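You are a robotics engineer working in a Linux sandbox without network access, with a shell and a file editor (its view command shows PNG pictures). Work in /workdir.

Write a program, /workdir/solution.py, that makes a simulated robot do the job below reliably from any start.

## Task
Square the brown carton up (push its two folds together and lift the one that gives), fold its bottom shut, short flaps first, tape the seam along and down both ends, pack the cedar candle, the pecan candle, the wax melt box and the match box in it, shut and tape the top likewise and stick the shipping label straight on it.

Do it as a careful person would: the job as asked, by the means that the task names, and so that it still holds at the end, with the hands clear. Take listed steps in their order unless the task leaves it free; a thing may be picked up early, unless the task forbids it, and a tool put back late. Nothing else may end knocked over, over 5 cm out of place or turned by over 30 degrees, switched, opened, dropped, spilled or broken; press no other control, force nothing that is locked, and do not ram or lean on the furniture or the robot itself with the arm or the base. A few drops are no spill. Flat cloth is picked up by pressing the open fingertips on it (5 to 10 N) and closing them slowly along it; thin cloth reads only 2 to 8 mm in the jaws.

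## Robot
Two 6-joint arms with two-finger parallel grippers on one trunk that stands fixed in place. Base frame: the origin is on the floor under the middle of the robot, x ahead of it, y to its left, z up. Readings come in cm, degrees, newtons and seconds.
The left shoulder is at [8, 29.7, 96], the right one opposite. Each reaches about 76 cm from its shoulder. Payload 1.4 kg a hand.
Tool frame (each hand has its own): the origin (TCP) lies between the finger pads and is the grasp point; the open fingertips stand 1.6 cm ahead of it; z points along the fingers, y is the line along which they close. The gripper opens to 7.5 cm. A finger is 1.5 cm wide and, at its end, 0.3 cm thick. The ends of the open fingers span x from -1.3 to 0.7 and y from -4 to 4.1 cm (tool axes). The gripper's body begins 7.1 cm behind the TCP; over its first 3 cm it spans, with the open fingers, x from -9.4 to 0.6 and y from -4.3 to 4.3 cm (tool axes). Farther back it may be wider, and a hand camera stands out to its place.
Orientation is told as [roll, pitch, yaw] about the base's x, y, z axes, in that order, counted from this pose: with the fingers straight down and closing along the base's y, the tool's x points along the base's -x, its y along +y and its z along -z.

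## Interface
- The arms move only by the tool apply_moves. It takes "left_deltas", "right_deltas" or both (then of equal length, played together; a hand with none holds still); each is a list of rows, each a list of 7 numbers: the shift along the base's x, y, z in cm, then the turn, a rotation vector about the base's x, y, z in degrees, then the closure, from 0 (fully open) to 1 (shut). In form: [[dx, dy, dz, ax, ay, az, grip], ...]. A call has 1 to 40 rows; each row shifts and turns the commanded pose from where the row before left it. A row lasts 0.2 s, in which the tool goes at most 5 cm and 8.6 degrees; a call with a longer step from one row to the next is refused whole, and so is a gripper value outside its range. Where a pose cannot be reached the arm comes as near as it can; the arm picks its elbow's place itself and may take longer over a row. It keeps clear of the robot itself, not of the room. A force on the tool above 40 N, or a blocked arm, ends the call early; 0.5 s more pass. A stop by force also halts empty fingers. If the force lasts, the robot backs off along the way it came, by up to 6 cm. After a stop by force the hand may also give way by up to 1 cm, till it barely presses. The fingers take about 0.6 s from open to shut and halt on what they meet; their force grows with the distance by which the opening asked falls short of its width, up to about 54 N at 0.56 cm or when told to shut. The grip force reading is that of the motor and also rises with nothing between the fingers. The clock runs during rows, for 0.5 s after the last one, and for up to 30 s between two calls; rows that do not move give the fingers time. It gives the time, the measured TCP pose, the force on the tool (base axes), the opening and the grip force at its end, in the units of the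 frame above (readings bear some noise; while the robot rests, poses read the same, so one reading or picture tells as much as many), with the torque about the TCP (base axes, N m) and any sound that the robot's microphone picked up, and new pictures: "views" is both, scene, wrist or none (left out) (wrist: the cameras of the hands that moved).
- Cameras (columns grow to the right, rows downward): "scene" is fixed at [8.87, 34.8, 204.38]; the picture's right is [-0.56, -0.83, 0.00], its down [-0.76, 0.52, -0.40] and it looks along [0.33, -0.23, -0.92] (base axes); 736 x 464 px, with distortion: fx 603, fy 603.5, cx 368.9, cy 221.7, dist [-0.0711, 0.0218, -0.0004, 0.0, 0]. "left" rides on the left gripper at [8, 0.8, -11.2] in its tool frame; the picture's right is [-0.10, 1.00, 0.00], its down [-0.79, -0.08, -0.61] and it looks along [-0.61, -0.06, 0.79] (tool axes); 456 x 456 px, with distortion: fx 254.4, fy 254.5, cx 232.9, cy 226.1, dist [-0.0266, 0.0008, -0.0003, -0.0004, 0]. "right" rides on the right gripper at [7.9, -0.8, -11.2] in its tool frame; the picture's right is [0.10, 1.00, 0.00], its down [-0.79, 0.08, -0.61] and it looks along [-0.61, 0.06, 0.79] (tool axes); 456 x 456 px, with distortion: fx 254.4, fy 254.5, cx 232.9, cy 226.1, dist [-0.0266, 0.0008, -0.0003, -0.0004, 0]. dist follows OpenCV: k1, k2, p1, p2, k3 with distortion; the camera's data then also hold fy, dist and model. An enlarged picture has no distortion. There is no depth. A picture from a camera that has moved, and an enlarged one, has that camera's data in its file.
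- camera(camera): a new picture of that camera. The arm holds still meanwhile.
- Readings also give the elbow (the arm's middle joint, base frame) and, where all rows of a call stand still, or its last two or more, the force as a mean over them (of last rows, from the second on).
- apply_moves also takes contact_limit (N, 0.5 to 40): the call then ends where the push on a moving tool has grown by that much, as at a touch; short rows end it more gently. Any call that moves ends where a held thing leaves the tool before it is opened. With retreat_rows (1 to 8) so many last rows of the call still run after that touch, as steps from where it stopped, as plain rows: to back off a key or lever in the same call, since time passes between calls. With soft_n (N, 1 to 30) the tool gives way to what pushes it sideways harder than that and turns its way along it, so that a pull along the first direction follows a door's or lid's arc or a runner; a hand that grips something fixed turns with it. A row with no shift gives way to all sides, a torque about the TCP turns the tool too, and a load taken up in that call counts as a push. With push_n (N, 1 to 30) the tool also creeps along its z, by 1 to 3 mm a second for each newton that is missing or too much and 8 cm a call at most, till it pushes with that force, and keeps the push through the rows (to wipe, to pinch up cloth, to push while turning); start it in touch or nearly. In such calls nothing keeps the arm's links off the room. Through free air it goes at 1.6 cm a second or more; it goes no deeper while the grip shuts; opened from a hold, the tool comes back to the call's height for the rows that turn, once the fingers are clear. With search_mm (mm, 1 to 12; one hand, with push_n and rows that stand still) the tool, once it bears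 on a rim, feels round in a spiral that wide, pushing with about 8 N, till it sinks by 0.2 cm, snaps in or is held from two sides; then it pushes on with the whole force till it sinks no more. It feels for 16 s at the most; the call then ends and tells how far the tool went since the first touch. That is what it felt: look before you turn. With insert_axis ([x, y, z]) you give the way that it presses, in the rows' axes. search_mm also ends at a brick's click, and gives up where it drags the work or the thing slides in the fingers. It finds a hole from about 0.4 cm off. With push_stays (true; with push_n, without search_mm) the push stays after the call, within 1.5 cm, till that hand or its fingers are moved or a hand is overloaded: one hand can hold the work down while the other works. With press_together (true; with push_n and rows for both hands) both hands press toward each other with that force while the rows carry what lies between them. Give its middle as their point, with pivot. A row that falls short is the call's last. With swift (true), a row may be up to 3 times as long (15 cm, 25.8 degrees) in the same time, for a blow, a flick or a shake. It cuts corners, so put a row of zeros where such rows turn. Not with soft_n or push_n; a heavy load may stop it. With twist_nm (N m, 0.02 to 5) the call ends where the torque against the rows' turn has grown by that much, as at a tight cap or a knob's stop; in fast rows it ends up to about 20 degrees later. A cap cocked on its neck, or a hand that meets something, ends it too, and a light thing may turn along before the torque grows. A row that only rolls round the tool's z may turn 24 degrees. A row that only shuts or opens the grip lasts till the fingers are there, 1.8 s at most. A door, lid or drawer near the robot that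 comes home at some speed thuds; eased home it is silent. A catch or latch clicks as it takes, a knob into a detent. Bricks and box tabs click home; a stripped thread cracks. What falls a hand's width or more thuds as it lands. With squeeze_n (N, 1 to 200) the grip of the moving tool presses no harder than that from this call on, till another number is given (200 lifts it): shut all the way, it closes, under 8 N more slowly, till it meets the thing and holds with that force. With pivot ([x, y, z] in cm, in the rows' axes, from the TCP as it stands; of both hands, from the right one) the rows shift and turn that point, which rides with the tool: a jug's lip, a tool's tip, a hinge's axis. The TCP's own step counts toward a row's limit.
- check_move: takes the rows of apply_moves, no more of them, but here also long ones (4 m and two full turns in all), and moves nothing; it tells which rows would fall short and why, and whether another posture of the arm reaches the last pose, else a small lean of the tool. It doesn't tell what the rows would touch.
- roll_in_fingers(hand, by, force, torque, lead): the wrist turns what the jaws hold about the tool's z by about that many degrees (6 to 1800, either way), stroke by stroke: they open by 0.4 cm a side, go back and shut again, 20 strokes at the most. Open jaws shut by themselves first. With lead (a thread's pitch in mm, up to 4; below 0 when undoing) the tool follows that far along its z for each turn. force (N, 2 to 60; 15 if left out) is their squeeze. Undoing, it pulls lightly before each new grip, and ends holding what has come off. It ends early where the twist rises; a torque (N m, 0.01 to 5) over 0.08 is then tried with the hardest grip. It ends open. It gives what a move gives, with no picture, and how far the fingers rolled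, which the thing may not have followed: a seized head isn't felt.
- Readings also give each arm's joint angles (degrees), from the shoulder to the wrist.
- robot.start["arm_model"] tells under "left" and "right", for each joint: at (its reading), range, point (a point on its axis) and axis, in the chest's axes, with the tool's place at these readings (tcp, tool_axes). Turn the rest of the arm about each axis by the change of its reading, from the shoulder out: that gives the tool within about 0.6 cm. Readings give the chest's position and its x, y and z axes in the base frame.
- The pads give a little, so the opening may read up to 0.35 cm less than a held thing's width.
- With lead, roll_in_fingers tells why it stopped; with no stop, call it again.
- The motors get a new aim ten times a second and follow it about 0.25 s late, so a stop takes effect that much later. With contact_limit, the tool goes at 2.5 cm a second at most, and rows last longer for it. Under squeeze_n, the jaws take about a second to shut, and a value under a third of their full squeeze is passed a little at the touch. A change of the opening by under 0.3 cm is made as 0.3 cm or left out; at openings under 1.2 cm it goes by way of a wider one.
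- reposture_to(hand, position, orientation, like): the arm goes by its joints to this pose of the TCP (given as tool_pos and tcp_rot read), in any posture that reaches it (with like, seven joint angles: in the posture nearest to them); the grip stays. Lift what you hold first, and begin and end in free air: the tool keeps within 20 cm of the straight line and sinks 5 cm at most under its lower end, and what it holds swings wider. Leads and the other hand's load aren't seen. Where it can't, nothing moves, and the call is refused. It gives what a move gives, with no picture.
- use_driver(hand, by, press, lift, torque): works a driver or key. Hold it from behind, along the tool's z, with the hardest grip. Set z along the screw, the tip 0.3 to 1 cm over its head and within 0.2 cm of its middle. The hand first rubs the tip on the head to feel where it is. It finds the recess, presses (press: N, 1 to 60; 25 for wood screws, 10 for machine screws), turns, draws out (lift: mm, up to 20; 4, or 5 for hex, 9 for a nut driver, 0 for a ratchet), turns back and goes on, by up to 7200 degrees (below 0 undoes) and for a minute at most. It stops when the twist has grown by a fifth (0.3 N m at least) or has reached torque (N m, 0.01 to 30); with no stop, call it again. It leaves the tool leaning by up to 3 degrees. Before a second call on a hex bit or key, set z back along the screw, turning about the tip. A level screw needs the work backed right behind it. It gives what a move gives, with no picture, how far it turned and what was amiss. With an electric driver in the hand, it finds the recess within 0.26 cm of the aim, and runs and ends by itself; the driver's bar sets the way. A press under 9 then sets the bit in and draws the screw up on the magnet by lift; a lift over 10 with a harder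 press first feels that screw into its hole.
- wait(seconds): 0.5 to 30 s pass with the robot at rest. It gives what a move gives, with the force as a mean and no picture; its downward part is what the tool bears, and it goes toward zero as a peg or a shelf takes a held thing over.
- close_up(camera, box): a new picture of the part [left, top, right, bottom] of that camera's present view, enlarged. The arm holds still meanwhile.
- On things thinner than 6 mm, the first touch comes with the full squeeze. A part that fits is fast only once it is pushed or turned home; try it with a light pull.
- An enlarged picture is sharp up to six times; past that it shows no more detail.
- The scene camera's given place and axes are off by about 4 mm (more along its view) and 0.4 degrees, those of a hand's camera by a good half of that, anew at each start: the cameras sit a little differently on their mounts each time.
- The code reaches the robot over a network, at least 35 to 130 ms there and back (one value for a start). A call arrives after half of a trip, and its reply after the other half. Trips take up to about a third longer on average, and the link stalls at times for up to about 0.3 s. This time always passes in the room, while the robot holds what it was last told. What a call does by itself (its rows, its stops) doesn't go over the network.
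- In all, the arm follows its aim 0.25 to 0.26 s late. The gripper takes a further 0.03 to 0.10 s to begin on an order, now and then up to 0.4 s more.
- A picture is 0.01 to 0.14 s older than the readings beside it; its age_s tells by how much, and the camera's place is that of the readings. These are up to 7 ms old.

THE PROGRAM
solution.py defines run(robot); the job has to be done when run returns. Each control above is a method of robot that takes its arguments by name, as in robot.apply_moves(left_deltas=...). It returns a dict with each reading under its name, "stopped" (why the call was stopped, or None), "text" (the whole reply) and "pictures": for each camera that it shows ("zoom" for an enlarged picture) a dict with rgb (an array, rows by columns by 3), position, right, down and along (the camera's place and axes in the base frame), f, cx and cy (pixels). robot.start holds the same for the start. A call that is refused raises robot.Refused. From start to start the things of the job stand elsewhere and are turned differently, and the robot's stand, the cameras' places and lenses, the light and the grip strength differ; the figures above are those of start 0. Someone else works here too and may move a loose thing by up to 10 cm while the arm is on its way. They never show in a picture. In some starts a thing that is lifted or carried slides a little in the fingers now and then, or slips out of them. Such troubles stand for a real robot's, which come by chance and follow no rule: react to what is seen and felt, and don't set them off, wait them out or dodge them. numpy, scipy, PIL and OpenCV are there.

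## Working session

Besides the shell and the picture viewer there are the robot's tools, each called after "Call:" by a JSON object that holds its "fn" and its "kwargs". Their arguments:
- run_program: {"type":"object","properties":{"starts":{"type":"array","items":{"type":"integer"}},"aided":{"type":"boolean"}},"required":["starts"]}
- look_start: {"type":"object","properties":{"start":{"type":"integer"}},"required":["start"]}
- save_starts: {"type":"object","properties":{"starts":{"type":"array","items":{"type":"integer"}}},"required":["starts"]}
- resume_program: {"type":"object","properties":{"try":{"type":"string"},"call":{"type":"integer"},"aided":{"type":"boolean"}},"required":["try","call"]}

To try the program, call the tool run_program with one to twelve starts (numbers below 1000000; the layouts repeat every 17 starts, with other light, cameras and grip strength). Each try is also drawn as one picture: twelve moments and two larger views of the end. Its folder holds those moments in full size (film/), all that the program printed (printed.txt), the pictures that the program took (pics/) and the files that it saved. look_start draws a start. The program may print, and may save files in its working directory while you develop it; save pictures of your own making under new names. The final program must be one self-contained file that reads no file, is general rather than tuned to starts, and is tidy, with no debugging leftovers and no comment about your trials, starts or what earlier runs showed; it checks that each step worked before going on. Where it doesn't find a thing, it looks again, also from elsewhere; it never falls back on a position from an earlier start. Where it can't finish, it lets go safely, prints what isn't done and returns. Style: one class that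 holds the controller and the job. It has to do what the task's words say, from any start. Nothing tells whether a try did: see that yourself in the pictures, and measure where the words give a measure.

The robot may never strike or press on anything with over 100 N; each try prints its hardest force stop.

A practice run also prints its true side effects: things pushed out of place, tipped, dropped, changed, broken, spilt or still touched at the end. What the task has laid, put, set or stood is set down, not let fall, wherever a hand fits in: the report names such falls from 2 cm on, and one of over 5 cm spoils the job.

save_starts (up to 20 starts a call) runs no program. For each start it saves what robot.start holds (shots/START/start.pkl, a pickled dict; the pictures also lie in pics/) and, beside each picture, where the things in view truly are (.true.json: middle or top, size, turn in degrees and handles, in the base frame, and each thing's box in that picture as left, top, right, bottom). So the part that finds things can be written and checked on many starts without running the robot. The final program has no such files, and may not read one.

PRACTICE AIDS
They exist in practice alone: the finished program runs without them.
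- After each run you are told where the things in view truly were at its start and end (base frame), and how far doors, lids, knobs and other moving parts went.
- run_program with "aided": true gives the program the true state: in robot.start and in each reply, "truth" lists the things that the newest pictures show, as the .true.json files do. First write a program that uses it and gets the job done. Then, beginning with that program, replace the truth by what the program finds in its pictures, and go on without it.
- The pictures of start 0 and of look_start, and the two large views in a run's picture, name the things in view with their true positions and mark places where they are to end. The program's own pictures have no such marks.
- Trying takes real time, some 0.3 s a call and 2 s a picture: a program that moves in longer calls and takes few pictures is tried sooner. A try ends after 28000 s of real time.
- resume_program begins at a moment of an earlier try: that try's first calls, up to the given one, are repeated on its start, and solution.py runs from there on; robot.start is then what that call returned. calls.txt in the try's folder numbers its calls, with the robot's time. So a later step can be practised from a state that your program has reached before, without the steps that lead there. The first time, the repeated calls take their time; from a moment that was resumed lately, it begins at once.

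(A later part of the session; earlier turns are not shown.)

```bash
cd /workdir && cat src/dev.py dev/b.sh dev/f2.py dev/dry.py dev/lib.py; ls runs | tail -5; ls dev
```

```text
# ================= development only =================
import pickle,time
np.set_printoptions(precision=2, suppress=True, linewidth=200)
KPTS={'brown carton':('centre',(0,-7.42,0)),'brown carton back wall':('centre',(0,7.42,0)),'brown carton left wall':('centre',(10.68,0,0)),'brown carton right wall':('centre',(-10.68,0,0))}
for _e,_s in (('top',1),('bottom',-1)):
    for _n,_p in (('front',(0,-7.42,5.1)),('back',(0,7.42,5.1)),('left',(10.68,0,4.7)),('right',(-10.68,0,4.7))): KPTS[f'brown carton {_n} {_e} flap']=('pivot',(_p[0],_p[1],_s*_p[2]))
OFF={0:(0,0),1:(-10,-5),2:(5,-5),3:(5,5),4:(0,5),5:(5,-5),6:(-5,0),7:(-5,0),8:(-10,-5),9:(-10,0),10:(0,-5),11:(-5,-5),12:(-5,5),13:(-5,5),14:(-10,-5),15:(0,-5),16:(0,10)}
def rpy(r,p,y): return Rotation.from_euler('xyz',[r,p,y],degrees=True).as_matrix()@DOWN
def fm(v,n=1): return '['+' '.join(f'{round(float(x),n)+0.:.{n}f}' if n else str(int(round(x))) for x in np.ravel(v))+']'
def blank(p): return {**p,'rgb':np.zeros_like(p['rgb'])}
class Dev(Packer):
    pics=False; verbose=True
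    def __init__(s,robot):
        s.T={}; s.now={}; s.n=0; s.dry=type(robot).__name__=='Dry'; s.log=[]; s.marks={}; s.robot=robot
        if 'STATE' in globals():
            import base64,zlib; s.__dict__.update(pickle.loads(zlib.decompress(base64.b85decode(STATE))))
        else: s.note(robot.start); super().__init__(robot)
        if s.dry: robot.ctl=s
    def mark(s,name):
        st={k:v for k,v in s.__dict__.items() if k not in('robot','log','marks','dry','overviews','pics','verbose')}
        st['reply']={k:v for k,v in s.reply.items() if k not in('pictures','text')}
        st['scene']=blank(s.scene); st['lenses']={h:blank(p) for h,p in s.lenses.items()}
        s.marks[name]=pickle.dumps(st); print(f'\n@{name}={s.n} t{s.reply["t"]:.0f}',end=' ')
    def note(s,r):
        if r.get('truth'): s.now={t['name']:t for t in r['truth']}; s.T.update(s.now)
    def call(s,name,**a):
        r=super().call(name,**a); s.n+=1; s.note(r); s.log.append({'n':s.n,'call':name,**{k:v for k,v in r.items() if k not in('pictures','text')}})
        short=[(k[:5],r[k]) for k in r if 'out of reach' in k]
        if r.get('stopped') or short: print(f'  #{s.n} STOP',r.get('stopped'),short)
        if 'sound' in ' '.join(r): print(f'  #{s.n} SOUND',[r[k] for k in r if 'sound' in k])
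        return r
    def placed(s,camera,picture):
        p=super().placed(camera,picture)
        if s.log and not s.dry and picture['rgb'].any() and picture is not s.scene and picture['rgb'] is not s.lenses.get(camera,s.scene)['rgb']:
            s.log[-1]['pic']={**p,'rgb':cv2.imencode('.jpg',p['rgb'],[1,96,cv2.IMWRITE_JPEG_SAMPLING_FACTOR,cv2.IMWRITE_JPEG_SAMPLING_FACTOR_444])[1]}
            s.log[-1]['st']=dict(cam=camera,K=s.carton,folds=dict(s.folds),angle=s.angle,M={h:s.measured(h) for h in SIDE},grip=getattr(s,'grip',None))
        return p
    def ang(s,n): return s.now.get('brown carton '+n,{}).get('now')
    def lw(s): return s.ang('left wall') or s.ang('right wall') or (180-s.ang('back wall') if s.ang('back wall') else 90)
    def K(s):
        th=s.lw(); a=[];b=[]
        for t in s.now.values():
            if t['name'] in KPTS: k,p=KPTS[t['name']]; a.append((p[0]-p[1]*cos(th),p[1]*sin(th),p[2])); b.append(t[k])
        a=np.array(a,float);b=np.array(b,float)
        if len(a)<3 or np.linalg.svd(a-a.mean(0))[1][1]<3: return None
        R=Rotation.align_vectors(b-b.mean(0),a-a.mean(0))[0].as_matrix()
        return pose(b.mean(0)-R@a.mean(0),R)
    def state(s):
        o=sorted(''.join(w[0] for w in n.split()[2:4])+f"{t['now']:.0f}" for n,t in s.now.items() if 'flap' in n and abs(t['now'])>2.5)
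        K=s.K()
        if K is not None: o.append(f"w{s.lw():.0f} K{fm(K[:3,3])} x{heading(K[:3,0]):.0f}"+(f" tilt{fm(K[2,:3],2)}" if np.abs(K[2,:3]).max()<.9995 else ''))
        return ' '.join(o)
    def seen_(s,q,n):
        K=s.K(); e=''
        if K is not None: e=f'err{fm(s.carton[:3,3]-K[:3,3])}{wrap(heading(s.carton[:,0])-heading(K[:,0])):.0f},{s.angle-s.lw():.0f}'
        if s.verbose: print(f'#{s.n} saw q{q:.2f}/{n}',' '.join(f'{w[0]}{"tb"[e_<0]}{a:.0f}' for (w,e_),a in s.folds.items() if 3<a!=90),e,'|',s.state())
    def say(s,tag,hs=tuple(SIDE),extra=''):
        o=f'#{s.n} {tag}'
        for h in hs: o+=f" |{h[0]} {fm(s.tip(h))} F{fm(s.force(h),0)}"+(f' g{s.gap(h):.1f}' if s.gap(h)>.05 else '')
        print(o,extra)
    def snap(s,tag,p=None,half=20,hs=tuple(SIDE)):
        p=s.carton[:3,3] if p is None else p
        pic=s.picture('scene',box_corners(pose(p),vec(half,half,half/2))*1.); s.say(tag,hs,s.state()); return pic
    def note_(s,tag,*extra,hs=tuple(SIDE),p=None,half=15):
        if s.pics and not s.dry: s.snap(f'{tag}'+''.join(' '+fm(e) for e in extra),p,half,hs)
    def log_(s,what,o,room):
        o=np.array(o,float)
        if s.verbose: print(f'<{what}:',(fm(o[:3,3])+f'{heading(o[:,0]):.0f}') if o.shape==(4,4) else fm(o,0),fm(room)[1:-1]+'>',end=' ')
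    def gunH(s):
        g=s.T['red tape gun']; R=rot(Z,g['yaw']); return pose(vec(*g['centre'])+R@vec(-2.4,-1.7,0),R)
    def report_survey(s):
        T=s.T; o=[f"edge {s.edge} board {fm(s.world['board'][0][:2,3]-(9.2,0))} {s.world['board'][1][1]:.0f} bench {fm(s.bench[:2],0)}"]
        if 'red tape gun' in T: H=s.gunH(); o.append(f"gun{fm(s.gun[:2,3]-H[:2,3])}{heading(s.gun[:,0])-heading(H[:,0]):.0f}")
        for n,M in [*s.items.items(),('shipping label',s.label)]:
            if n in T: o.append(n[:3]+fm(M[:2,3]-T[n]['centre'][:2])+('' if 'candle' in n else f"{wrap(heading(M[:,0])-T[n]['yaw'],90):.0f}"))
        print(*o,'cloth' in s.world and fm(s.world['cloth'][0][:2,3]-s.world['cloth'][1][:2],0))
def gun_true(c,H0):
    g=c.now.get('red tape gun')
    if c.dry or not g: return H0
    def H(p): return pose(H0[:3,3]+p[:3],Rotation.from_rotvec(p[3:],degrees=True).as_matrix()@H0[:3,:3])
    def res(p):
        M=H(p)
        return np.r_[(apply(M,(2.4,1.7,0))-g['centre'])/.04,(apply(M,(-6.95,0,0))-g['handles'][0])/.04,wrap(heading(M[:,0])-g['yaw'])*np.hypot(*M[:2,0])/.3,(np.degrees(np.arccos(M[2,2]))-g['tilt'])/.3,p[3:]/15]
    return H(least_squares(res,np.zeros(6)).x)
def run(robot):
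    c=(DryDev if type(robot).__name__=='Dry' else Dev)(robot)
    try: experiment(c)
    finally:
        if not c.dry: pickle.dump(c.log,open('replies.pkl','wb')); pickle.dump(c.marks,open('marks.pkl','wb'))
class DryDev(Dev):
    def look_at_carton(s,*a,**k): return .6
    def see_items(s,p,names=tuple(ITEMS)): return list(names)
    def see_gun(s,p): return True
    def gripped(s,*a): return True
    def bend_over(s,f): super().bend_over(f); s.place_carton(s.carton,angle=90)
    def see_label(s,p): return True
    def survey(s):
        i=s.robot.layout; ox,oy=OFF[i]; T=pickle.load(open(f'/workdir/dev/T{i}.pkl','rb')); s.T.update(T)
        s.world['table']=(pose((80+ox,0,56)),vec(50,120,20)); s.edge=30+ox
        s.world['board']=(pose((64.5+ox+9.2,7+oy,89.1),rot(Y,35)),vec(.3,22,16))
        l=T['shipping label']; s.label=pose(l['centre'],rot(Z,l['yaw']+90)); s.world['feeder']=(s.label@pose((1.4,0,-3.75)),vec(7.2,6,3.75))
        for n in ITEMS: s.items[n]=pose(T[n]['centre'],rot(Z,T[n]['yaw'])); s.world['item '+n]=(s.items[n],ITEMS[n][2]/2)
        s.world['tray']=(pose((*np.mean([M[:2,3] for M in s.items.values()],0),76.6),s.items['wax melt box'][:3,:3]),vec(9.5,8.5,.6))
        s.world['cloth']=(pose((45+ox,72+oy,79.5)),vec(9,13,3.5))
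        s.place_gun(s.gunH() if 'red tape gun' in T else pose((46+ox,48.5+oy,78.9),rot(Z,-3))); s.gun_home=s.gun
        s.place_carton(lying(pickle.load(open('/workdir/dev/FL.pkl','rb'))[i],FLAT)); s.bench=vec(s.edge+17.3,s.carton[1,3],TABLE)
        for h in SIDE: s.park(h)
#!/bin/bash
# b.sh experiment.py [RUN:mark]
cd /workdir; cat src/p[0-8]*.py src/dev.py "$1" > solution.py
if [ -n "$2" ]; then python3 - "$2" >> solution.py <<'PY'
import sys,glob,pickle,zlib,base64
r,m=sys.argv[1].split(':'); d=sorted(glob.glob('/workdir/runs/*'))[-1] if r=='L' else glob.glob(f'/workdir/runs/{r}*')[0]
b=pickle.load(open(d+'/marks.pkl','rb'))[m]; print('STATE=',base64.b85encode(zlib.compress(b)))
print('resume',d.split('/')[-1],pickle.loads(b)['n'],file=sys.stderr)
PY
fi
python3 -c "import ast;ast.parse(open('solution.py').read())"
def experiment(c):
    c.survey(); c.report_survey(); c.mark('survey'); c.pics=True
    c.square_up(); c.mark('open')
#!/usr/bin/env python3
"""kinematic dry run of solution.py: dry.py START | dry.py RUN:CALL [-v]"""
import io,contextlib,os,sys
exec(open('/workdir/dev/lib.py').read())
class Dry:
    class Refused(Exception): pass
    def __init__(s,arg):
        i=s.layout=int(arg)%17; s.start=pickle.load(open(f'/workdir/shots/{i}/start.pkl','rb')); s.start['truth']=list(truth_of(i).values())
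        if 'STATE' in ns:
            import base64,zlib; st=pickle.loads(zlib.decompress(base64.b85decode(ns['STATE']))); s.start.update(st['reply']); s.start['truth']=list(st['now'].values())
        s.n=0; s.msg=[]; s.ctl=None
        s.M={h:pose(s.start[h+'_tool_pos'],rpy(*s.start[h+'_tcp_rot'])) for h in SIDE}; s.g={h:s.start[h+'_finger_gap'] for h in SIDE}
        if 'STATE' in ns: s.M=dict(st['sent'])
    def sag(s,h):
        w,p=s.ctl.weight[h]; return loaded(h,s.M[h],-w*Z,apply(s.M[h],p)) if w else s.M[h]
    def reply(s):
        r=dict(s.start); r['stopped']=None; r['text']=''
        for k in [k for k in r if 'out of reach' in k]: del r[k]
        for h in SIDE:
            M=s.sag(h); r[h+'_tool_pos']=list(M[:3,3]); r[h+'_tcp_rot']=list(Rotation.from_matrix(M[:3,:3]@DOWN).as_euler('xyz',degrees=True)); r[h+'_finger_gap']=s.g[h]
        r['pictures']=dict(s.start['pictures'],zoom=s.start['pictures']['scene']); return r
    def apply_moves(s,left_deltas=None,right_deltas=None,**kw):
        s.n+=1; D={h:d for h,d in zip(SIDE,(left_deltas,right_deltas)) if d}; W={}; c=s.ctl
        def w(k,v,lim):
            if v<lim: W[k]=min(W.get(k,99),round(float(v),1))
        for i in range(len(next(iter(D.values())))):
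            for h,d in D.items():
                r=d[i]; assert np.linalg.norm(r[:3])<=5 and np.linalg.norm(r[3:6])<=8.6
                s.M[h]=pose(s.M[h][:3,3]+r[:3],Rotation.from_rotvec(r[3:6],degrees=True).as_matrix()@s.M[h][:3,:3]); s.g[h]=7.5*(1-r[6])
            Q={h:solve_joints(h,s.sag(h)) for h in SIDE}; B={h:c.balls(h,solve_joints(h,true_pose(h,s.sag(h),c.errors[h]))[0],s.g[h]) for h in SIDE}
            for h in D:
                q,m=Q[h]; w(f'{h[0]}:j{np.minimum(q-JOINT_LOW,JOINT_HIGH-q).argmin()}',m,4)
                for k,b in c.world.items(): w(f'{h[0]}:{k}',box_gap(B[h],b),1.5 if k in('robot','mast') else .5)
            w('arms',arm_gap(B['left'],B['right']),1.5)
        if W: s.msg.append(f'{c.n+1}:'+' '.join(f'{k}={v}' for k,v in W.items()))
        return s.reply()
    def camera(s,**k): s.n+=1; return s.reply()
    close_up=wait=camera
if __name__=='__main__':
    os.chdir('/tmp'); ns={}; exec(open('/workdir/solution.py').read(),ns)
    d=Dry(sys.argv[1])
    try:
        with contextlib.redirect_stdout(sys.stdout if '-v' in sys.argv else io.StringIO()): ns['run'](d)
    finally: print(' | '.join(d.msg) or 'clear', f'({d.n} calls)')
import sys,json,glob,pickle
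from PIL import Image
for f in sorted(glob.glob('/workdir/src/p[0-8]*.py')): pass
exec(''.join(open(f).read() for f in sorted(glob.glob('/workdir/src/p[0-8]*.py')))+open('/workdir/src/dev.py').read())
def rundir(run): return sorted(glob.glob('/workdir/runs/*'))[-1] if run=='L' else (run if '/' in run else glob.glob(f'/workdir/runs/{run}*')[0])
def load(run,name):
    d=rundir(run); f=sorted(glob.glob(f'{d}/pics/{name}*.png'))[0][:-4]
    p=json.load(open(f+'.json')); p={k:(np.array(v) if isinstance(v,list) else v) for k,v in p.items()}
    p['rgb']=np.array(Image.open(f+'.png').convert('RGB')); return p
def ortho(pic,x0,x1,y0,y1,z,k=40,grid=1,M=np.eye(4)):
    xs=x1-(np.arange(int((x1-x0)*k))+.5)/k; ys=y1-(np.arange(int((y1-y0)*k))+.5)/k
    P=apply(M,np.stack(np.broadcast_arrays(xs[:,None],ys[None,:],z),-1))
    uv=project(pic,P).astype(np.float32)
    im=cv2.remap(pic['rgb'],uv[...,0],uv[...,1],cv2.INTER_CUBIC)
    if grid:
        for x in range(int(np.ceil(x0)),int(x1)+1):
            if x%grid: continue
            cv2.putText(im,str(x),(0,int((x1-x)*k)+4),0,.35,(255,255,0))
            for y in range(int(np.ceil(y0)),int(y1)+1):
                if y%grid==0: cv2.circle(im,(int((y1-y)*k),int((x1-x)*k)),1,(0,255,255),-1)
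        for y in range(int(np.ceil(y0)),int(y1)+1):
            if y%grid==0: cv2.putText(im,str(y),(int((y1-y)*k)-7,10),0,.35,(255,255,0))
    return im
def save(*ims,out='/workdir/dev/o.png',cols=None,s=1):
    if s!=1: ims=[cv2.resize(i,None,fx=s,fy=s,interpolation=cv2.INTER_AREA if s<1 else cv2.INTER_CUBIC) for i in ims]
    cols=cols or len(ims); h=max(i.shape[0] for i in ims); w=max(i.shape[1] for i in ims)
    W=np.zeros((h*((len(ims)+cols-1)//cols),w*cols,3),np.uint8)
    for j,i in enumerate(ims):
        if i.ndim==2: i=np.dstack([i]*3)
        W[(j//cols)*h:(j//cols)*h+i.shape[0],(j%cols)*w:(j%cols)*w+i.shape[1]]=i
    Image.fromarray(W).save(out)
def truth_of(i):
    Tt={}
    for c in ['scene','left','right']:
        for t in json.load(open(f'/workdir/shots/{i}/pics/000_{c}.true.json'))['things']: Tt[t['name']]=t
    return Tt
OFF={0:(0,0),1:(-10,-5),2:(5,-5),3:(5,5),4:(0,5),5:(5,-5),6:(-5,0),7:(-5,0),8:(-10,-5),9:(-10,0),10:(0,-5),11:(-5,-5),12:(-5,5),13:(-5,5),14:(-10,-5),15:(0,-5),16:(0,10)}
def overlay(pic,boxes,im=None,col=None,sp=.4):
    im=pic['rgb'].copy() if im is None else im
    n,l,nr,o=visible_edges({"balls":np.zeros((0,4)),**pic},boxes,sp)
    for p,oo in zip(project(pic,on_boxes(boxes,n,l)),o): cv2.circle(im,(int(p[0]*16),int(p[1]*16)),10,col or ((0,255,0) if oo else (0,200,255)),-1,cv2.LINE_AA,4)
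    return im
def shot(i,cam='scene'):
    st=pickle.load(open(f'/workdir/shots/{i}/start.pkl','rb')); p=st['pictures'][cam]
    return {k:np.array(v) if isinstance(v,list) else v for k,v in p.items()},st
def logged(run):
    out={}
    for r in pickle.load(open(rundir(run)+'/replies.pkl','rb')):
        if 'pic' in r: r['pic']['rgb']=cv2.imdecode(r['pic']['rgb'],1)
        out[r['n']]=r
    return out
050_start5
051_start5
053_start22
053_start5
054_start5
FL.pkl
T0.pkl
T1.pkl
T10.pkl
T11.pkl
T12.pkl
T13.pkl
T14.pkl
T15.pkl
T16.pkl
T2.pkl
T3.pkl
T4.pkl
T5.pkl
T6.pkl
T7.pkl
T8.pkl
T9.pkl
b.sh
board.png
cal.py
cal2.pkl
cal2.py
cal3.py
cal4.py
cal5.py
cal6.py
core.py
d.sh
dev_old.py
dry.py
e1.py
e10.py
e11.py
e12.py
e13.py
e14.py
e15.py
e16.py
e17.py
e18.py
e19.py
e2.py
e20.py
e21.py
e22.py
e23.py
e24.py
e3.py
e4.py
e5.py
e6.py
e7.py
e8.py
e9.py
f1.py
f2.py
fik.py
g.py
gun.png
lib.py
m0.png
m12.png
m6.png
mkset.py
mont.py
o.png
o1.png
replay.py
s2.py
s3.py
s4.py
s5.py
set.pkl
srch.py
t.py
tf.py
tools.py
```

```bash
cd /workdir && cat src/p0_vis.py; cat dev/g.py dev/e20.py dev/e22.py dev/mont.py
```

```text
def first_hits(origin, directions, boxes):
    """For each ray: how far it runs before it meets a box (infinite where it meets none), and that face's normal."""
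    frames, halves = map(np.array, zip(*boxes))
    start = np.einsum('bji,bj->bi', frames[:, :3, :3], origin - frames[:, :3, 3])
    d = np.einsum('bji,nj->nbi', frames[:, :3, :3], directions) + 1e-12
    near, far = (-np.sign(d) * halves - start) / d, (np.sign(d) * halves - start) / d
    length = np.where((near.max(-1) < far.min(-1)) & (far.min(-1) > 0), near.max(-1), np.inf)
    ray, box = np.arange(len(d)), length.argmin(1)
    return length[ray, box], frames[box, :3, near[ray, box].argmax(-1)]


def hidden(eye, points, balls):
    """Whether one of the balls lies between the eye and each point."""
    d, to_ball = points - eye, balls[:, :3] - eye
    along = unit(d) @ to_ball.T
    across = (to_ball ** 2).sum(1) - along ** 2
    return ((across < balls[:, 3] ** 2) & (along > 3) & (along < np.linalg.norm(d, axis=-1)[..., None])).any(-1)


def shown(picture, points):
    """Whether the points lie in the picture and the robot does not hide them."""
    return in_view(picture, points) & ~hidden(picture['position'], points, picture['balls'])


def edge_samples(boxes, spacing):
    """Points along the boxes' edges: the box's number, the point in units of its half sizes, and the edge's axis."""
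    rows = []
    for number, (_, half) in enumerate(boxes):
        for axis in range(3):
            count = int(2 * half[axis] / spacing)
            rows += [(number, *np.roll((t, a, b), axis), axis) for a in (-1, 1) for b in (-1, 1)
                     for t in (2 * np.arange(count) + 1) / max(count, 1) - 1]
    rows = np.array(rows)
    return rows[:, 0].astype(int), rows[:, 1:4], rows[:, 4].astype(int)


def on_boxes(boxes, numbers, local):
    frames, halves = map(np.array, zip(*boxes))
    return np.einsum('nij,nj->ni', frames[numbers, :3, :3], local * halves[numbers]) + frames[numbers, :3, 3]


def visible_edges(picture, boxes, spacing):
    """The edge samples that the picture shows, their normals in it, and whether they lie on the outline (normal outward)."""
    numbers, local, axis = edge_samples(boxes, spacing)
    points, eye = on_boxes(boxes, numbers, local), picture['position']
    pixels = project(picture, points)
    tangents = project(picture, on_boxes(boxes, numbers, local + .01 * np.eye(3)[axis])) - pixels
    normals = unit(tangents[:, ::-1] * (1, -1) + 1e-9)
    distance = np.linalg.norm(points - eye, axis=1)
    step = (.12 * picture['f'] / distance)[:, None] * normals
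    ways = [unit(rays(picture, pixels + side * step)) for side in (-1, 1)]
    (before, one), (after, other) = (first_hits(eye, way, boxes) for way in ways)
    outline = np.isinf(before) != np.isinf(after)
    gap = np.abs(((ways[0] * before.clip(0, 1e3)[:, None] - ways[1] * after.clip(0, 1e3)[:, None]) * one).sum(1))
    inner = np.isfinite(before + after) & ((np.abs((one * other).sum(1)) < .93) | (gap > .3))
    keep = (outline | inner) & (first_hits(eye, unit(points - eye), boxes)[0] > distance - .1) & shown(picture, points)
    normals[np.isinf(before)] *= -1
    return numbers[keep], local[keep], normals[keep], outline[keep]


def edge_evidence(picture, likeness, pixels, normals, outline, offsets):
    """From 0 to 1: how much the picture looks like each edge sample at each of its offsets along the normal."""
    pitch = np.abs(offsets[:, 1] - offsets[:, 0]).mean()
    layers = np.dstack([tint(picture, max(.7, .6 * pitch)), likeness])
    along = normals[:, None, ::-1] * (1, -1)
    lines = [(pixels[:, None] + offsets[..., None] * normals[:, None] + s * pitch * along).astype(np.float32)
             for s in (-4, -2, 0, 2, 4)]
    values = np.mean([cv2.remap(layers, line[..., 0], line[..., 1], cv2.INTER_LINEAR, borderMode=cv2.BORDER_REPLICATE)
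                      for line in lines], 0)
    side = lambda width, way: np.mean([np.roll(values, -way * k, 1) for k in range(1, width + 1)], 0)
    contrast = np.linalg.norm((side(1, 1) - side(1, -1))[..., :3] * (3, 2, 1), axis=-1)
    contrast = contrast / (contrast + .15)
    inside, outside = side(4, -1)[..., 3], side(4, 1)[..., 3]
    evidence = np.where(outline[:, None], (.3 + .7 * contrast) * np.clip(inside - outside, 0, 1.2) + .3 * contrast * inside.clip(0),
                        .7 * contrast * np.maximum(inside, outside).clip(0))
    evidence[:, :4] = evidence[:, -4:] = 0
    return evidence


def fit_boxes(views, build, guess, spread, reaches, random, spacing=1.):
    """The parameters for which the boxes that build makes of them lie on the edges in the pictures, and how well (0 to 1).

    Views: pictures with the likeness of their pixels to the thing. Reaches: cm searched in each round.
    """
    guess, spread = np.array(guess, float), np.array(spread, float)
    best, bins = guess, 24
    for reach in reaches:
        boxes, moved = build(best), [build(best + step) for step in np.diag(.02 * spread)]
        slopes, evidence = [], []
        for picture, likeness in views:
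            numbers, local, normals, outline = visible_edges(picture, boxes, spacing)
            if len(numbers) < 8:
                continue
            points = on_boxes(boxes, numbers, local)
            pixels = project(picture, points)
            pitch = np.maximum(.5, reach / bins * picture['f'] / ((points - picture['position']) @ picture['along']))
            slopes.append([((project(picture, on_boxes(b, numbers, local)) - pixels) * normals).sum(1) / pitch / .02 for b in moved])
            evidence.append(edge_evidence(picture, likeness, pixels, normals, outline, pitch[:, None] * np.arange(-bins - 4, bins + 5)))
        if not slopes:
            return guess, 0.
        slopes, evidence = np.hstack(slopes), np.vstack(evidence)
        step, quality = climb(slopes, evidence, (best - guess) / spread, random)
        best = best + step * spread
    return best, quality


def climb(slopes, evidence, strayed, random):
    """The step of the parameters, in units of their spread, that gathers the most evidence, sought from coarse to fine."""
    count, width = evidence.shape
    places, rows = np.arange(width), np.arange(count)
    shape = np.linalg.inv(np.eye(len(slopes)) + slopes @ slopes.T / count / (width / 6) ** 2)
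    steps = random.multivariate_normal(0 * strayed, shape, 1500) * random.uniform(.2, 1.5, (1500, 1))
    steps[0] = 0
    for blur in (4, 3, 2, 1.5, 1, 1, .7, .7):
        field = (evidence[:, None] * np.exp(-.5 * ((places[:, None] - places) / blur) ** 2)).max(-1)
        at = np.clip(steps @ slopes + width // 2, 0, width - 1.001)
        low = at.astype(int)
        gathered = (field[rows, low] * (low + 1 - at) + field[rows, low + 1] * (at - low)).sum(1)
        order = np.argsort(((steps + strayed) ** 2).sum(1) * .25 - gathered)[:60]
        kept, quality = steps[order], gathered[order[0]] / count
        jitter = random.normal(size=(600, len(slopes))) * (random.random((600, len(slopes))) < .3) @ np.linalg.cholesky(shape).T
        pairs = kept[random.integers(60, size=(3, 600))]
        steps = np.vstack([kept, pairs[0] + .6 * (pairs[1] - pairs[2]) + .12 * blur * jitter])
    return kept[0], quality


def colour_masks(picture, colour):
    """Masks of the pixels that have this colour, from a lenient one to a strict one."""
    red, blue, light = np.moveaxis(tint(picture, .8), -1, 0)
    strength = np.hypot(red, blue)
    if colour == 'white':
        return [(strength < .17) & (light > level) for level in (4.85, 5.1, 5.3)]
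    hue, spread = HUES[colour]
    near = np.abs(wrap(np.degrees(np.arctan2(blue, red)) - hue)) < spread
    return [near & (strength > level) for level in (.13, .25, .42, .62)]


def blobs(picture, colour):
    """The rays to the convex outlines of this colour's patches that lie wholly in the picture."""
    for mask in colour_masks(picture, colour):
        for contour in cv2.findContours(mask.astype(np.uint8), cv2.RETR_EXTERNAL, cv2.CHAIN_APPROX_SIMPLE)[0]:
            hull = cv2.convexHull(contour)[:, 0]
            if cv2.contourArea(hull) > 60 and hull.min() > 0 and (hull.max(0) < np.array(mask.shape[::-1]) - 1).all():
                yield rays(picture, hull)


def fit_outline(picture, outline, build, spread):
    """The parameters for which the convex shape that build makes of them has this outline, and the misfit in cm."""
    middle = unit(unit(outline).mean(0))
    frame = axes(middle, picture['right'])
    ways = frame[:, :2] @ np.array([cos(np.arange(0, 360, 15)), sin(np.arange(0, 360, 15))])
    extent = lambda d: (d / (d @ middle)[:, None] @ ways).max(0)
    distance = (build(np.zeros(len(spread))).mean(0) - picture['position']) @ middle
    misfit = lambda p: (extent(build(p[1:] * spread) - picture['position']) - extent(outline)) * distance + .06 * p[0]
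    p = least_squares(lambda p: np.r_[misfit(p) / .12, p], np.zeros(len(spread) + 1), diff_step=1e-3, max_nfev=15).x
    return p[1:] * spread, np.sqrt(np.mean(misfit(p) ** 2))


def sightings(picture, colour, shape):
    """The places, turned about the vertical, at which a patch of this colour fits the shape, each with its misfit in cm."""
    size = cv2.contourArea(cv2.convexHull(shape[:, :2].astype(np.float32)))
    for outline in blobs(picture, colour):
        if outline[:, 2].max() > -.3:
            continue
        flat = (picture['position'] + outline * (shape[:, 2].mean() - picture['position'][2]) / outline[:, 2:])[:, :2]
        centre, (long, short), yaw = cv2.minAreaRect(flat.astype(np.float32))
        if .6 * size < long * short < 3.5 * size:
            place = lambda p: pose((centre[0] + p[0], centre[1] + p[1], 0)) @ spun(yaw + 90 * (short > long) + p[2])
            p, misfit = fit_outline(picture, outline, lambda p: apply(place(p), shape), vec(3, 3, 30))
            yield misfit, place(p)


def disc(radius, x, y, z):
    return np.array([(x + radius * cos(a), y + radius * sin(a), z) for a in range(0, 360, 10)])


def block(length, width, low, high):
    return box_corners(pose((0, 0, (low + high) / 2)), vec(length, width, high - low) / 2)


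def flat_carton(picture):
    """The frame of the flat carton's front wall where the picture looks most like it, and how much it does (up to 1)."""
    xs, ys = np.arange(10, 85, .5), np.arange(-60, 60, .5)
    points = grid(np.eye(4), xs, ys, TABLE + .7)
    red, blue, _ = np.moveaxis(seen_at(picture, tint(picture), points), -1, 0)
    visible = shown(picture, points)
    brown = visible & (red > .1) & (blue < -.2)
    if brown.sum() < 2000:
        return None, 0.
    light = np.quantile(red[brown], .08) + .07
    likeness = np.where(brown & (red < light), 1, -1).astype(np.float32) * visible
    found = []
    for yaw in range(-45, 46, 5):
        local = np.abs(grid(spun(-yaw), *[np.arange(-26, 26.1, .5)] * 2))
        beyond = np.maximum(local[..., 0] - REACH, local[..., 1] - (LENGTH + WIDTH) / 2)
        inside, ring = beyond < 0, (beyond > 0) & (beyond < 3)
        score = cv2.filter2D(likeness, -1, .7 * inside / inside.sum() - .3 * ring / ring.sum(), borderType=cv2.BORDER_CONSTANT)
        found.append((score.max(), yaw, *points.reshape(-1, 3)[score.argmax()][:2]))
    score, yaw, x, y = max(found)
    return pose((x, y, TABLE)) @ spun(yaw) @ pose((0, WIDTH / 2, 0)), score


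def likeliest_shift(views, points, doubt):
    """The shift along x and y and the turn, within the doubt in cm, that put the most of these points on the thing."""
    shifts = np.array(list(itertools.product(*[np.linspace(-doubt, doubt, 1 + 2 * int(doubt / 1.5 + .5))] * 2, (0,))))
    points, found = points[::2], []
    for yaw in np.linspace(-3, 3, 7) * min(8, 1.5 * doubt):
        moved = apply(turned(np.eye(4), points.mean(0), Z, yaw), points) + shifts[:, None]
        scores = sum(seen_at(picture, likeness, moved).mean(1) for picture, likeness in views) - .002 * np.linalg.norm(shifts, axis=1)
        found.append((scores.max() - .0005 * abs(yaw), *shifts[scores.argmax(), :2], yaw))
    return max(found)[1:]


def solve_errors(sights, middle):
    """From sights of the carton: the errors of its place (3), the scene camera (6) and each arm, and each sight's misfit."""
    usual = np.r_[2, 2, 3, SCENE_ERRORS, ARM_ERRORS, ARM_ERRORS]
    columns = {'scene': np.r_[:9], 'left': np.r_[:3, 9:26], 'right': np.r_[:3, 26:43]}

    def misfit(sight, p):
        camera, read, picture, points, pixels, normals = sight
        error = camera_error(camera, read, p[3:]) if camera in SIDE else nudge(p[3:], picture['position'])
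        moved = apply(inverse(error) @ nudge(vec(p[0], p[1], 0, 0, 0, p[2]), middle), points)
        return ((project(picture, moved) - pixels) * normals).sum(1)

    p, misfits = 0 * usual, np.ones(len(sights))
    for _ in range(4):
        A, b = np.diag(usual ** -2), -p / usual ** 2
        for sight, before in zip(sights, misfits):
            k = columns[sight[0]]
            r = misfit(sight, p[k])
            J = np.array([misfit(sight, p[k] + .01 * step) - r for step in np.eye(len(k))]).T / .01
            play = JOINT_PLAY * J[:, 3:9] * (sight[0] in SIDE)
            weighted = min(1, 2.5 / before) ** 3 * np.linalg.solve(np.eye(len(r)) * len(r) / 8 + play @ play.T, J)
            A[np.ix_(k, k)] += J.T @ weighted
            b[k] -= weighted.T @ r
        p = p + np.linalg.solve(A, b)
        misfits = [np.sqrt(np.mean(misfit(sight, p[columns[sight[0]]]) ** 2)) for sight in sights]
    return p, misfits


ITEMS = {'cedar candle': ('green', disc(2.35, 0, 0, TRAY + 3.8), vec(5.4, 5.4, 3.8)),
         'pecan candle': ('orange', disc(2.35, 0, 0, TRAY + 3.8), vec(5.4, 5.4, 3.8)),
         'wax melt box': ('purple', block(7, 4.8, TRAY, TRAY + 2.8), vec(7, 4.8, 2.8)),
         'match box': ('red', block(6.6, 4, TRAY, TRAY + 2.2), vec(6.6, 4, 2.2))}
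CARRY_GRIP, WORK_GRIP = gun_grip(12, -3.5, -1), gun_grip(10, -1.5, 1)


class GunRig:
    def __init__(s,c,S): s.c=c; s.S=S; s.G=c.grip; s.box=[200,120,425,270]
    def rep(s,tag,cams=()):
        c=s.c; c.call('close_up',camera='scene',box=s.box); H=gun_true(c,c.measured('left')@inverse(s.G)); L=inverse(s.S)@H
        print(c.n,tag,'roller',fm(apply(L,ROLLER)),f'lean {np.degrees(np.arctan2(L[0,0],-L[2,0])):.0f} side {np.degrees(np.arcsin(L[2,2])):.0f} yaw {np.degrees(np.arcsin(L[0,2])):.0f}','F',fm(s.S[:3,:3].T@c.force('left'),0),fm(rotvec((inverse(H)@c.measured('left')@inverse(c.grip))[:3,:3]),0),c.state().split(' gun')[0],[n for n in c.now if 'tape' in n and 'gun' not in n] or '')
        for k in cams: c.eye(k)
        s.H=H
    def fix(s): s.G=inverse(s.H)@s.c.aim['left']
    def at(s,x,h,g,F=(0,0)):
        M=gun_on(s.S,x,h,g); return loaded('left',M@s.G,s.S[:3,0]*F[0]-Z*F[1],apply(M,ROLLER))
def experiment(c):
    c.focus=(50,-2,94); c.now=dict(c.T)
    c.note_('look'); K=c.K()
    folds={('left',-1):90,('right',-1):90,('back',-1):52,('front',-1):25}
    c.place_carton(K,folds); c.fold(K,-1,'front',25,['right']); K=c.K(); c.mark('long')
    folds['front',-1]=45; c.place_carton(K,folds)
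    S=K@pose((0,0,-5.28),np.diag([1.,-1,-1]))
    def hp(h,lean,roll): return S@tip_pose(vec(-6.5,0,h),rot(Y,-lean)@DOWN@rot(Z,roll))
    lean,roll=c.best([(l,r) for l in (20,30) for r in (0,180)],lambda o:c.room('right',[hp(9,*o),hp(0,*o)],7,('arm','carton'))+o[0]*.01,'hold')
    c.travel('right',hp(7.5,lean,roll),gap=7.5)
    lag=c.lag('right')*(.7,.7,0); at=lambda h,F: loaded('right',shifted(hp(h,lean,roll),lag),-F*Z)
    c.move('right',at(3,5),step=.7); c.note_('h3')
    c.move('right',at(1.5,14),gap=5,step=.5); c.note_('h1')
    c.move('right',at(0,18),gap=3,step=.5); c.note_('h0'); K=c.K(); c.mark('held')
    S=K@pose((0,0,-5.28),np.diag([1.,-1,-1]))
    c.place_carton(K,{k:90 for k in folds})
    G=c.grip
    def at(s,h,g,F=(0,0)):
        M=gun_on(S@pose(R=rot(X,4)),s,h,g); return loaded('left',M@G,S[:3,0]*F[0]-Z*F[1],apply(M,ROLLER))
    def rep(tag):
        r=apply(inverse(S)@c.measured('left')@inverse(G),ROLLER); c.snap(tag+' roller'+fm(r),(50,3,96),16)
        print([(n,{k:v for k,v in t.items() if k not in('name','box')}) for n,t in c.now.items() if 'tape' in n and 'gun' not in n])
    c.travel('left',at(2,7,-30)); rep('over'); c.mark('over')
    c.move('left',at(2,2.5,-30),at(2,2.5,-30,(0,10)),step=.7,hold=5); rep('press')
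    c.move('left',at(8,2.5,-30,(2,10)),step=.5,hold=2); rep('go')
    c.mark('go')
class GunRig:
    def __init__(s,c,S): s.c=c; s.S=S; s.G=c.grip; s.box=[200,120,425,270]
    def rep(s,tag,cams=()):
        c=s.c; c.call('close_up',camera='scene',box=s.box); H=gun_true(c,c.measured('left')@inverse(s.G)); L=inverse(s.S)@H
        print(c.n,tag,'roller',fm(apply(L,ROLLER)),f'lean {np.degrees(np.arctan2(L[0,0],-L[2,0])):.0f} side {np.degrees(np.arcsin(L[2,2])):.0f} yaw {np.degrees(np.arcsin(L[0,2])):.0f}','F',fm(s.S[:3,:3].T@c.force('left'),0),fm(rotvec((inverse(H)@c.measured('left')@inverse(c.grip))[:3,:3]),0),c.state().split(' gun')[0],[n for n in c.now if 'tape' in n and 'gun' not in n] or '')
        for k in cams: c.eye(k)
        s.H=H
    def fix(s): s.G=inverse(s.H)@s.c.aim['left']
    def at(s,x,h,g,F=(0,0)):
        M=gun_on(s.S,x,h,g); return loaded('left',M@s.G,s.S[:3,0]*F[0]-Z*F[1],apply(M,ROLLER))
def experiment(c):
    K=c.K(); S=K@pose((0,0,-5.28),np.diag([1.,-1,-1])); r=GunRig(c,S); at=r.at
    r.rep('over'); r.fix(); c.move('left',at(3,3,-40),step=.7); r.rep('near',['left']); r.fix()
    c.move('left',at(2,1.2,-40),at(2,1.2,-40,(0,6)),step=.5,hold=3)
    c.move('left',at(2,1.2,-40,(2,6)),at(9,1.2,-55,(2,6)),step=.5,hold=1); r.rep('go')
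    c.move('left',at(10.85,1.2,-60,(2,5)),at(11.7,.85,-60,(-1,4)),at(12.05,0,-60,(-4,2)),step=.4,hold=1); r.rep('edge')
    c.move('left',at(12.05,-5,-60,(-4,2)),step=.4,hold=1); r.rep('down'); c.mark('down')
    c.move('left',at(12.05,-5,-40,(-3,2)),step=.6,turn=3,hold=1); r.rep('tilt')
    c.move('left',at(13.5,-5.5,-25,(0,3)),step=.6,turn=3,hold=1); r.rep('tilt')
    c.move('left',at(16,-6,-10,(0,3)),step=.6,turn=3,hold=1); r.rep('tilt')
    c.move('left',at(20,-2,-10),at(24,6,-30),step=.8,turn=3,hold=1); r.rep('away'); c.mark('away')
#!/usr/bin/env python3
# mont.py run pattern... [-c cols] [-s scale] -> dev/o.png
import sys,glob
from PIL import Image,ImageDraw
a=sys.argv[1:]; cols=2; sc=1.0; out='/workdir/dev/o.png'
def opt(k,d,f):
    if k in a:
        i=a.index(k); v=f(a[i+1]); del a[i:i+2]; return v
    return d
cols=opt('-c',2,int); sc=opt('-s',1.0,float); out=opt('-o',out,str)
run=sorted(glob.glob('/workdir/runs/*'))[-1] if a[0]=='L' else glob.glob(f'/workdir/runs/{a[0]}*')[0]
fs=[]
for p in a[1:]: fs+=sorted(glob.glob(f'{run}/{p}.png' if '/' in p else f'{run}/pics/{p}.png'))
ims=[Image.open(f).convert('RGB') for f in fs]
ims=[im.resize((int(im.width*sc),int(im.height*sc)),Image.LANCZOS) for im in ims]
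w=max(i.width for i in ims); h=max(i.height for i in ims)
W=Image.new('RGB',(w*min(cols,len(ims)),h*((len(ims)+cols-1)//cols)))
for j,(im,f) in enumerate(zip(ims,fs)):
    d=ImageDraw.Draw(im); d.rectangle((0,0,70,12),fill=0); d.text((2,0),f.split('/')[-1][:-4],fill=(255,255,0))
    W.paste(im,((j%cols)*w,(j//cols)*h))
W.save(out); print(run,len(ims),W.size)
```

```bash
cd /workdir && dev/b.sh dev/f2.py && echo built
```

```text
built
```

Call:
{"fn": "run_program", "kwargs": {"starts": [5], "aided": true}}

```text
start 5: the program ran to its end; ended at 127 s after 66 calls; force stops 0; side effects: none; picture: runs/055_start5/film.png
truly, at the start (base frame, cm): brown carton middle [46.2, 3.0, 76.2], turned -92.0 degrees; cedar candle middle [62.0, 29.4, 78.3], turned -91.0 degrees; brown carton inside top [41.7, 3.2, 83.6], turned -92.0 degrees; pecan candle middle [54.0, 20.6, 78.3], turned -91.0 degrees; wax melt box middle [62.0, 20.4, 77.8], turned -91.0 degrees; match box middle [54.0, 29.7, 77.5], turned -91.0 degrees; shipping label middle [49.3, -35.9, 83.5], turned -118.0 degrees; brown carton back bottom flap middle [36.8, -11.1, 77.1], turned to 0.0 degrees (shut 90.0, open 0.0); brown carton back wall middle [45.6, -11.5, 77.1], turned to 178.0 degrees (shut 90.0, open 0.0); brown carton front bottom flap middle [37.5, 3.4, 76.2], turned to 0.0 degrees (shut 90.0, open 0.0); brown carton left bottom flap middle [38.0, 6.6, 76.8], turned to 0.0 degrees (shut 90.0, open 0.0); brown carton left wall middle [46.3, 6.3, 76.8], turned to 2.0 degrees (shut 90.0, open 0.0); brown carton back top flap middle [54.3, -11.8, 77.1], turned to 0.0 degrees (shut 90.0, open 0.0); brown carton front top flap middle [55.0, 2.6, 76.2], turned to 0.0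 degrees (shut 90.0, open 0.0); brown carton left top flap middle [54.7, 5.9, 76.8], turned to 0.0 degrees (shut 90.0, open 0.0); teal t-shirt middle [49.1, 63.9, 79.1], its own corners (two of the hem, then the upper outer ends) [[45.9, 62.8, 76.9], [48.5, 62.2, 76.1], [54.9, 55.3, 76.1], [46.4, 73.9, 76.2]], the middle of its top edge [53.4, 65.6, 76.2], 21% lying open
truly, at the end (base frame, cm): brown carton middle [46.4, -8.4, 76.2], turned -88.0 degrees; cedar candle middle [62.0, 29.4, 78.3], turned -91.0 degrees; pecan candle middle [54.0, 20.6, 78.3], turned -91.0 degrees; wax melt box middle [62.0, 20.4, 77.8], turned -91.0 degrees; match box middle [54.0, 29.7, 77.5], turned -91.0 degrees; shipping label middle [49.3, -35.9, 83.5], turned -118.0 degrees; brown carton back wall middle [46.4, -8.9, 91.0], turned to 91.9 degrees (shut 90.0, open 0.0); brown carton back bottom flap middle [37.7, -9.2, 91.0], turned to -0.0 degrees (shut 90.0, open 0.0); brown carton back top flap middle [55.2, -8.6, 91.0], turned to -0.0 degrees (shut 90.0, open 0.0); brown carton left bottom flap middle [37.6, 1.6, 83.6], turned to 1.4 degrees (shut 90.0, open 0.0); brown carton left wall middle [46.0, 2.0, 83.6], turned to 88.1 degrees (shut 90.0, open 0.0); brown carton right wall middle [46.8, -19.3, 83.6], turned to 88.1 degrees (shut 90.0, open 0.0); brown carton right bottom flap middle [38.4, -19.6, 83.6], turned to -0.0 degrees (shut 90.0, open 0.0); brown carton right top flap middle [55.2, -19.0, 83.6], turned to -0.0 degrees (shut 90.0, open 0.0); brown carton left top flap middle [54.4, 2.3, 83.6], turned to -0.0 degrees (shut 90.0, open 0.0); brown carton front bottom flap middle [37.6, -8.8, 76.2], turned to 0.1 degrees (shut 90.0, open 0.0)
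truly, parts that move: brown carton back bottom flap turns from 90 (shut) to 0 (open) degrees: 0 at the start, 0 to 0 on the way, -0 at the end; brown carton back wall turns from 90 (shut) to 0 (open) degrees: 178 at the start, 45 to 178 on the way, 91.9 at the end; brown carton front bottom flap turns from 90 (shut) to 0 (open) degrees: 0 at the start, 0 to 0.1 on the way, 0.1 at the end; brown carton left bottom flap turns from 90 (shut) to 0 (open) degrees: 0 at the start, 0 to 1.7 on the way, 1.4 at the end; brown carton left wall turns from 90 (shut) to 0 (open) degrees: 2 at the start, 2 to 135 on the way, 88.1 at the end; brown carton back top flap turns from 90 (shut) to 0 (open) degrees: 0 at the start, 0 to 0 on the way, -0 at the end; brown carton front top flap turns from 90 (shut) to 0 (open) degrees: 0 at the start, 0 to 0 on the way, 0 at the end; brown carton left top flap turns from 90 (shut) to 0 (open) degrees: 0 at the start, 0 to 0 on the way, -0 at the end
#4 saw q0.85/1  err[0.2 0.8 0.0]0,1 | w2 K[45.9 -4.3 76.7] x88
<calibration: [4 -2 0 2 -1 -4 0 -1 0 9 5 7 -11 -7 23 -1 1 1 0 0 0 3 1 0 1 -5 5 -2 0 -38 -7 -13 1 0 0 0 1 0 -10 4 0 -1 -3] 0.3 0.6 1.2 1.4 0.8 1.1 0.8 0.3 0.5 0.5 0.6 1.0 0.9> edge 35.5 board [70.5 5.1] 24 bench [53 -4] gun[0.6 0.6]0 ced[0.6 0.7] pec[0.6 0.7] wax[0.7 0.6]-1 mat[0.6 0.6]-0 shi[0.7 0.5]0 [47 55]

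@survey=40 t71 <reach the folds: [-2 0] 2.1> #45 saw q0.75/3  err[0.7 0.6 -0.1]0,0 | w2 K[45.9 -4.3 76.8] x88
#50 met [-0.1 0.2] [35.5] |l [44.8 15.4 75.9] F[0 4 7] |r [43.2 -20.1 76.1] F[0 -6 3] w2 K[46.1 -3.1 76.7] x87
<open the carton: [46.5 -5.6 76.0]0 2.3> #53 30 [34.0] |l [44.7 15.1 76.0] F[2 13 6] |r [43.5 -18.2 82.8] F[0 -13 3] w29 K[46.2 -2.1 80.0] x87
#57 124 |l [43.7 5.2 76.5] F[0 4 1] |r [43.9 -9.4 87.5] F[-1 -5 1] w132 K[45.9 -2.9 83.0] x90 tilt[0.08 1.00 0.00]
#60 saw q0.56/1  err[0.6 0.5 0.0]0,0 | w76 K[46.0 -8.6 83.4] x91
#64 bent |l [42.0 13.5 82.4] F[0 -1 -1] |r [45.6 -3.7 87.2] F[-5 -5 14] g2.0 w135 K[45.7 -3.0 81.5] x91
#66 saw q0.56/1  err[0.7 0.5 0.0]1,0 | w88 K[46.4 -8.7 83.6] x92

@open=66 t127
```

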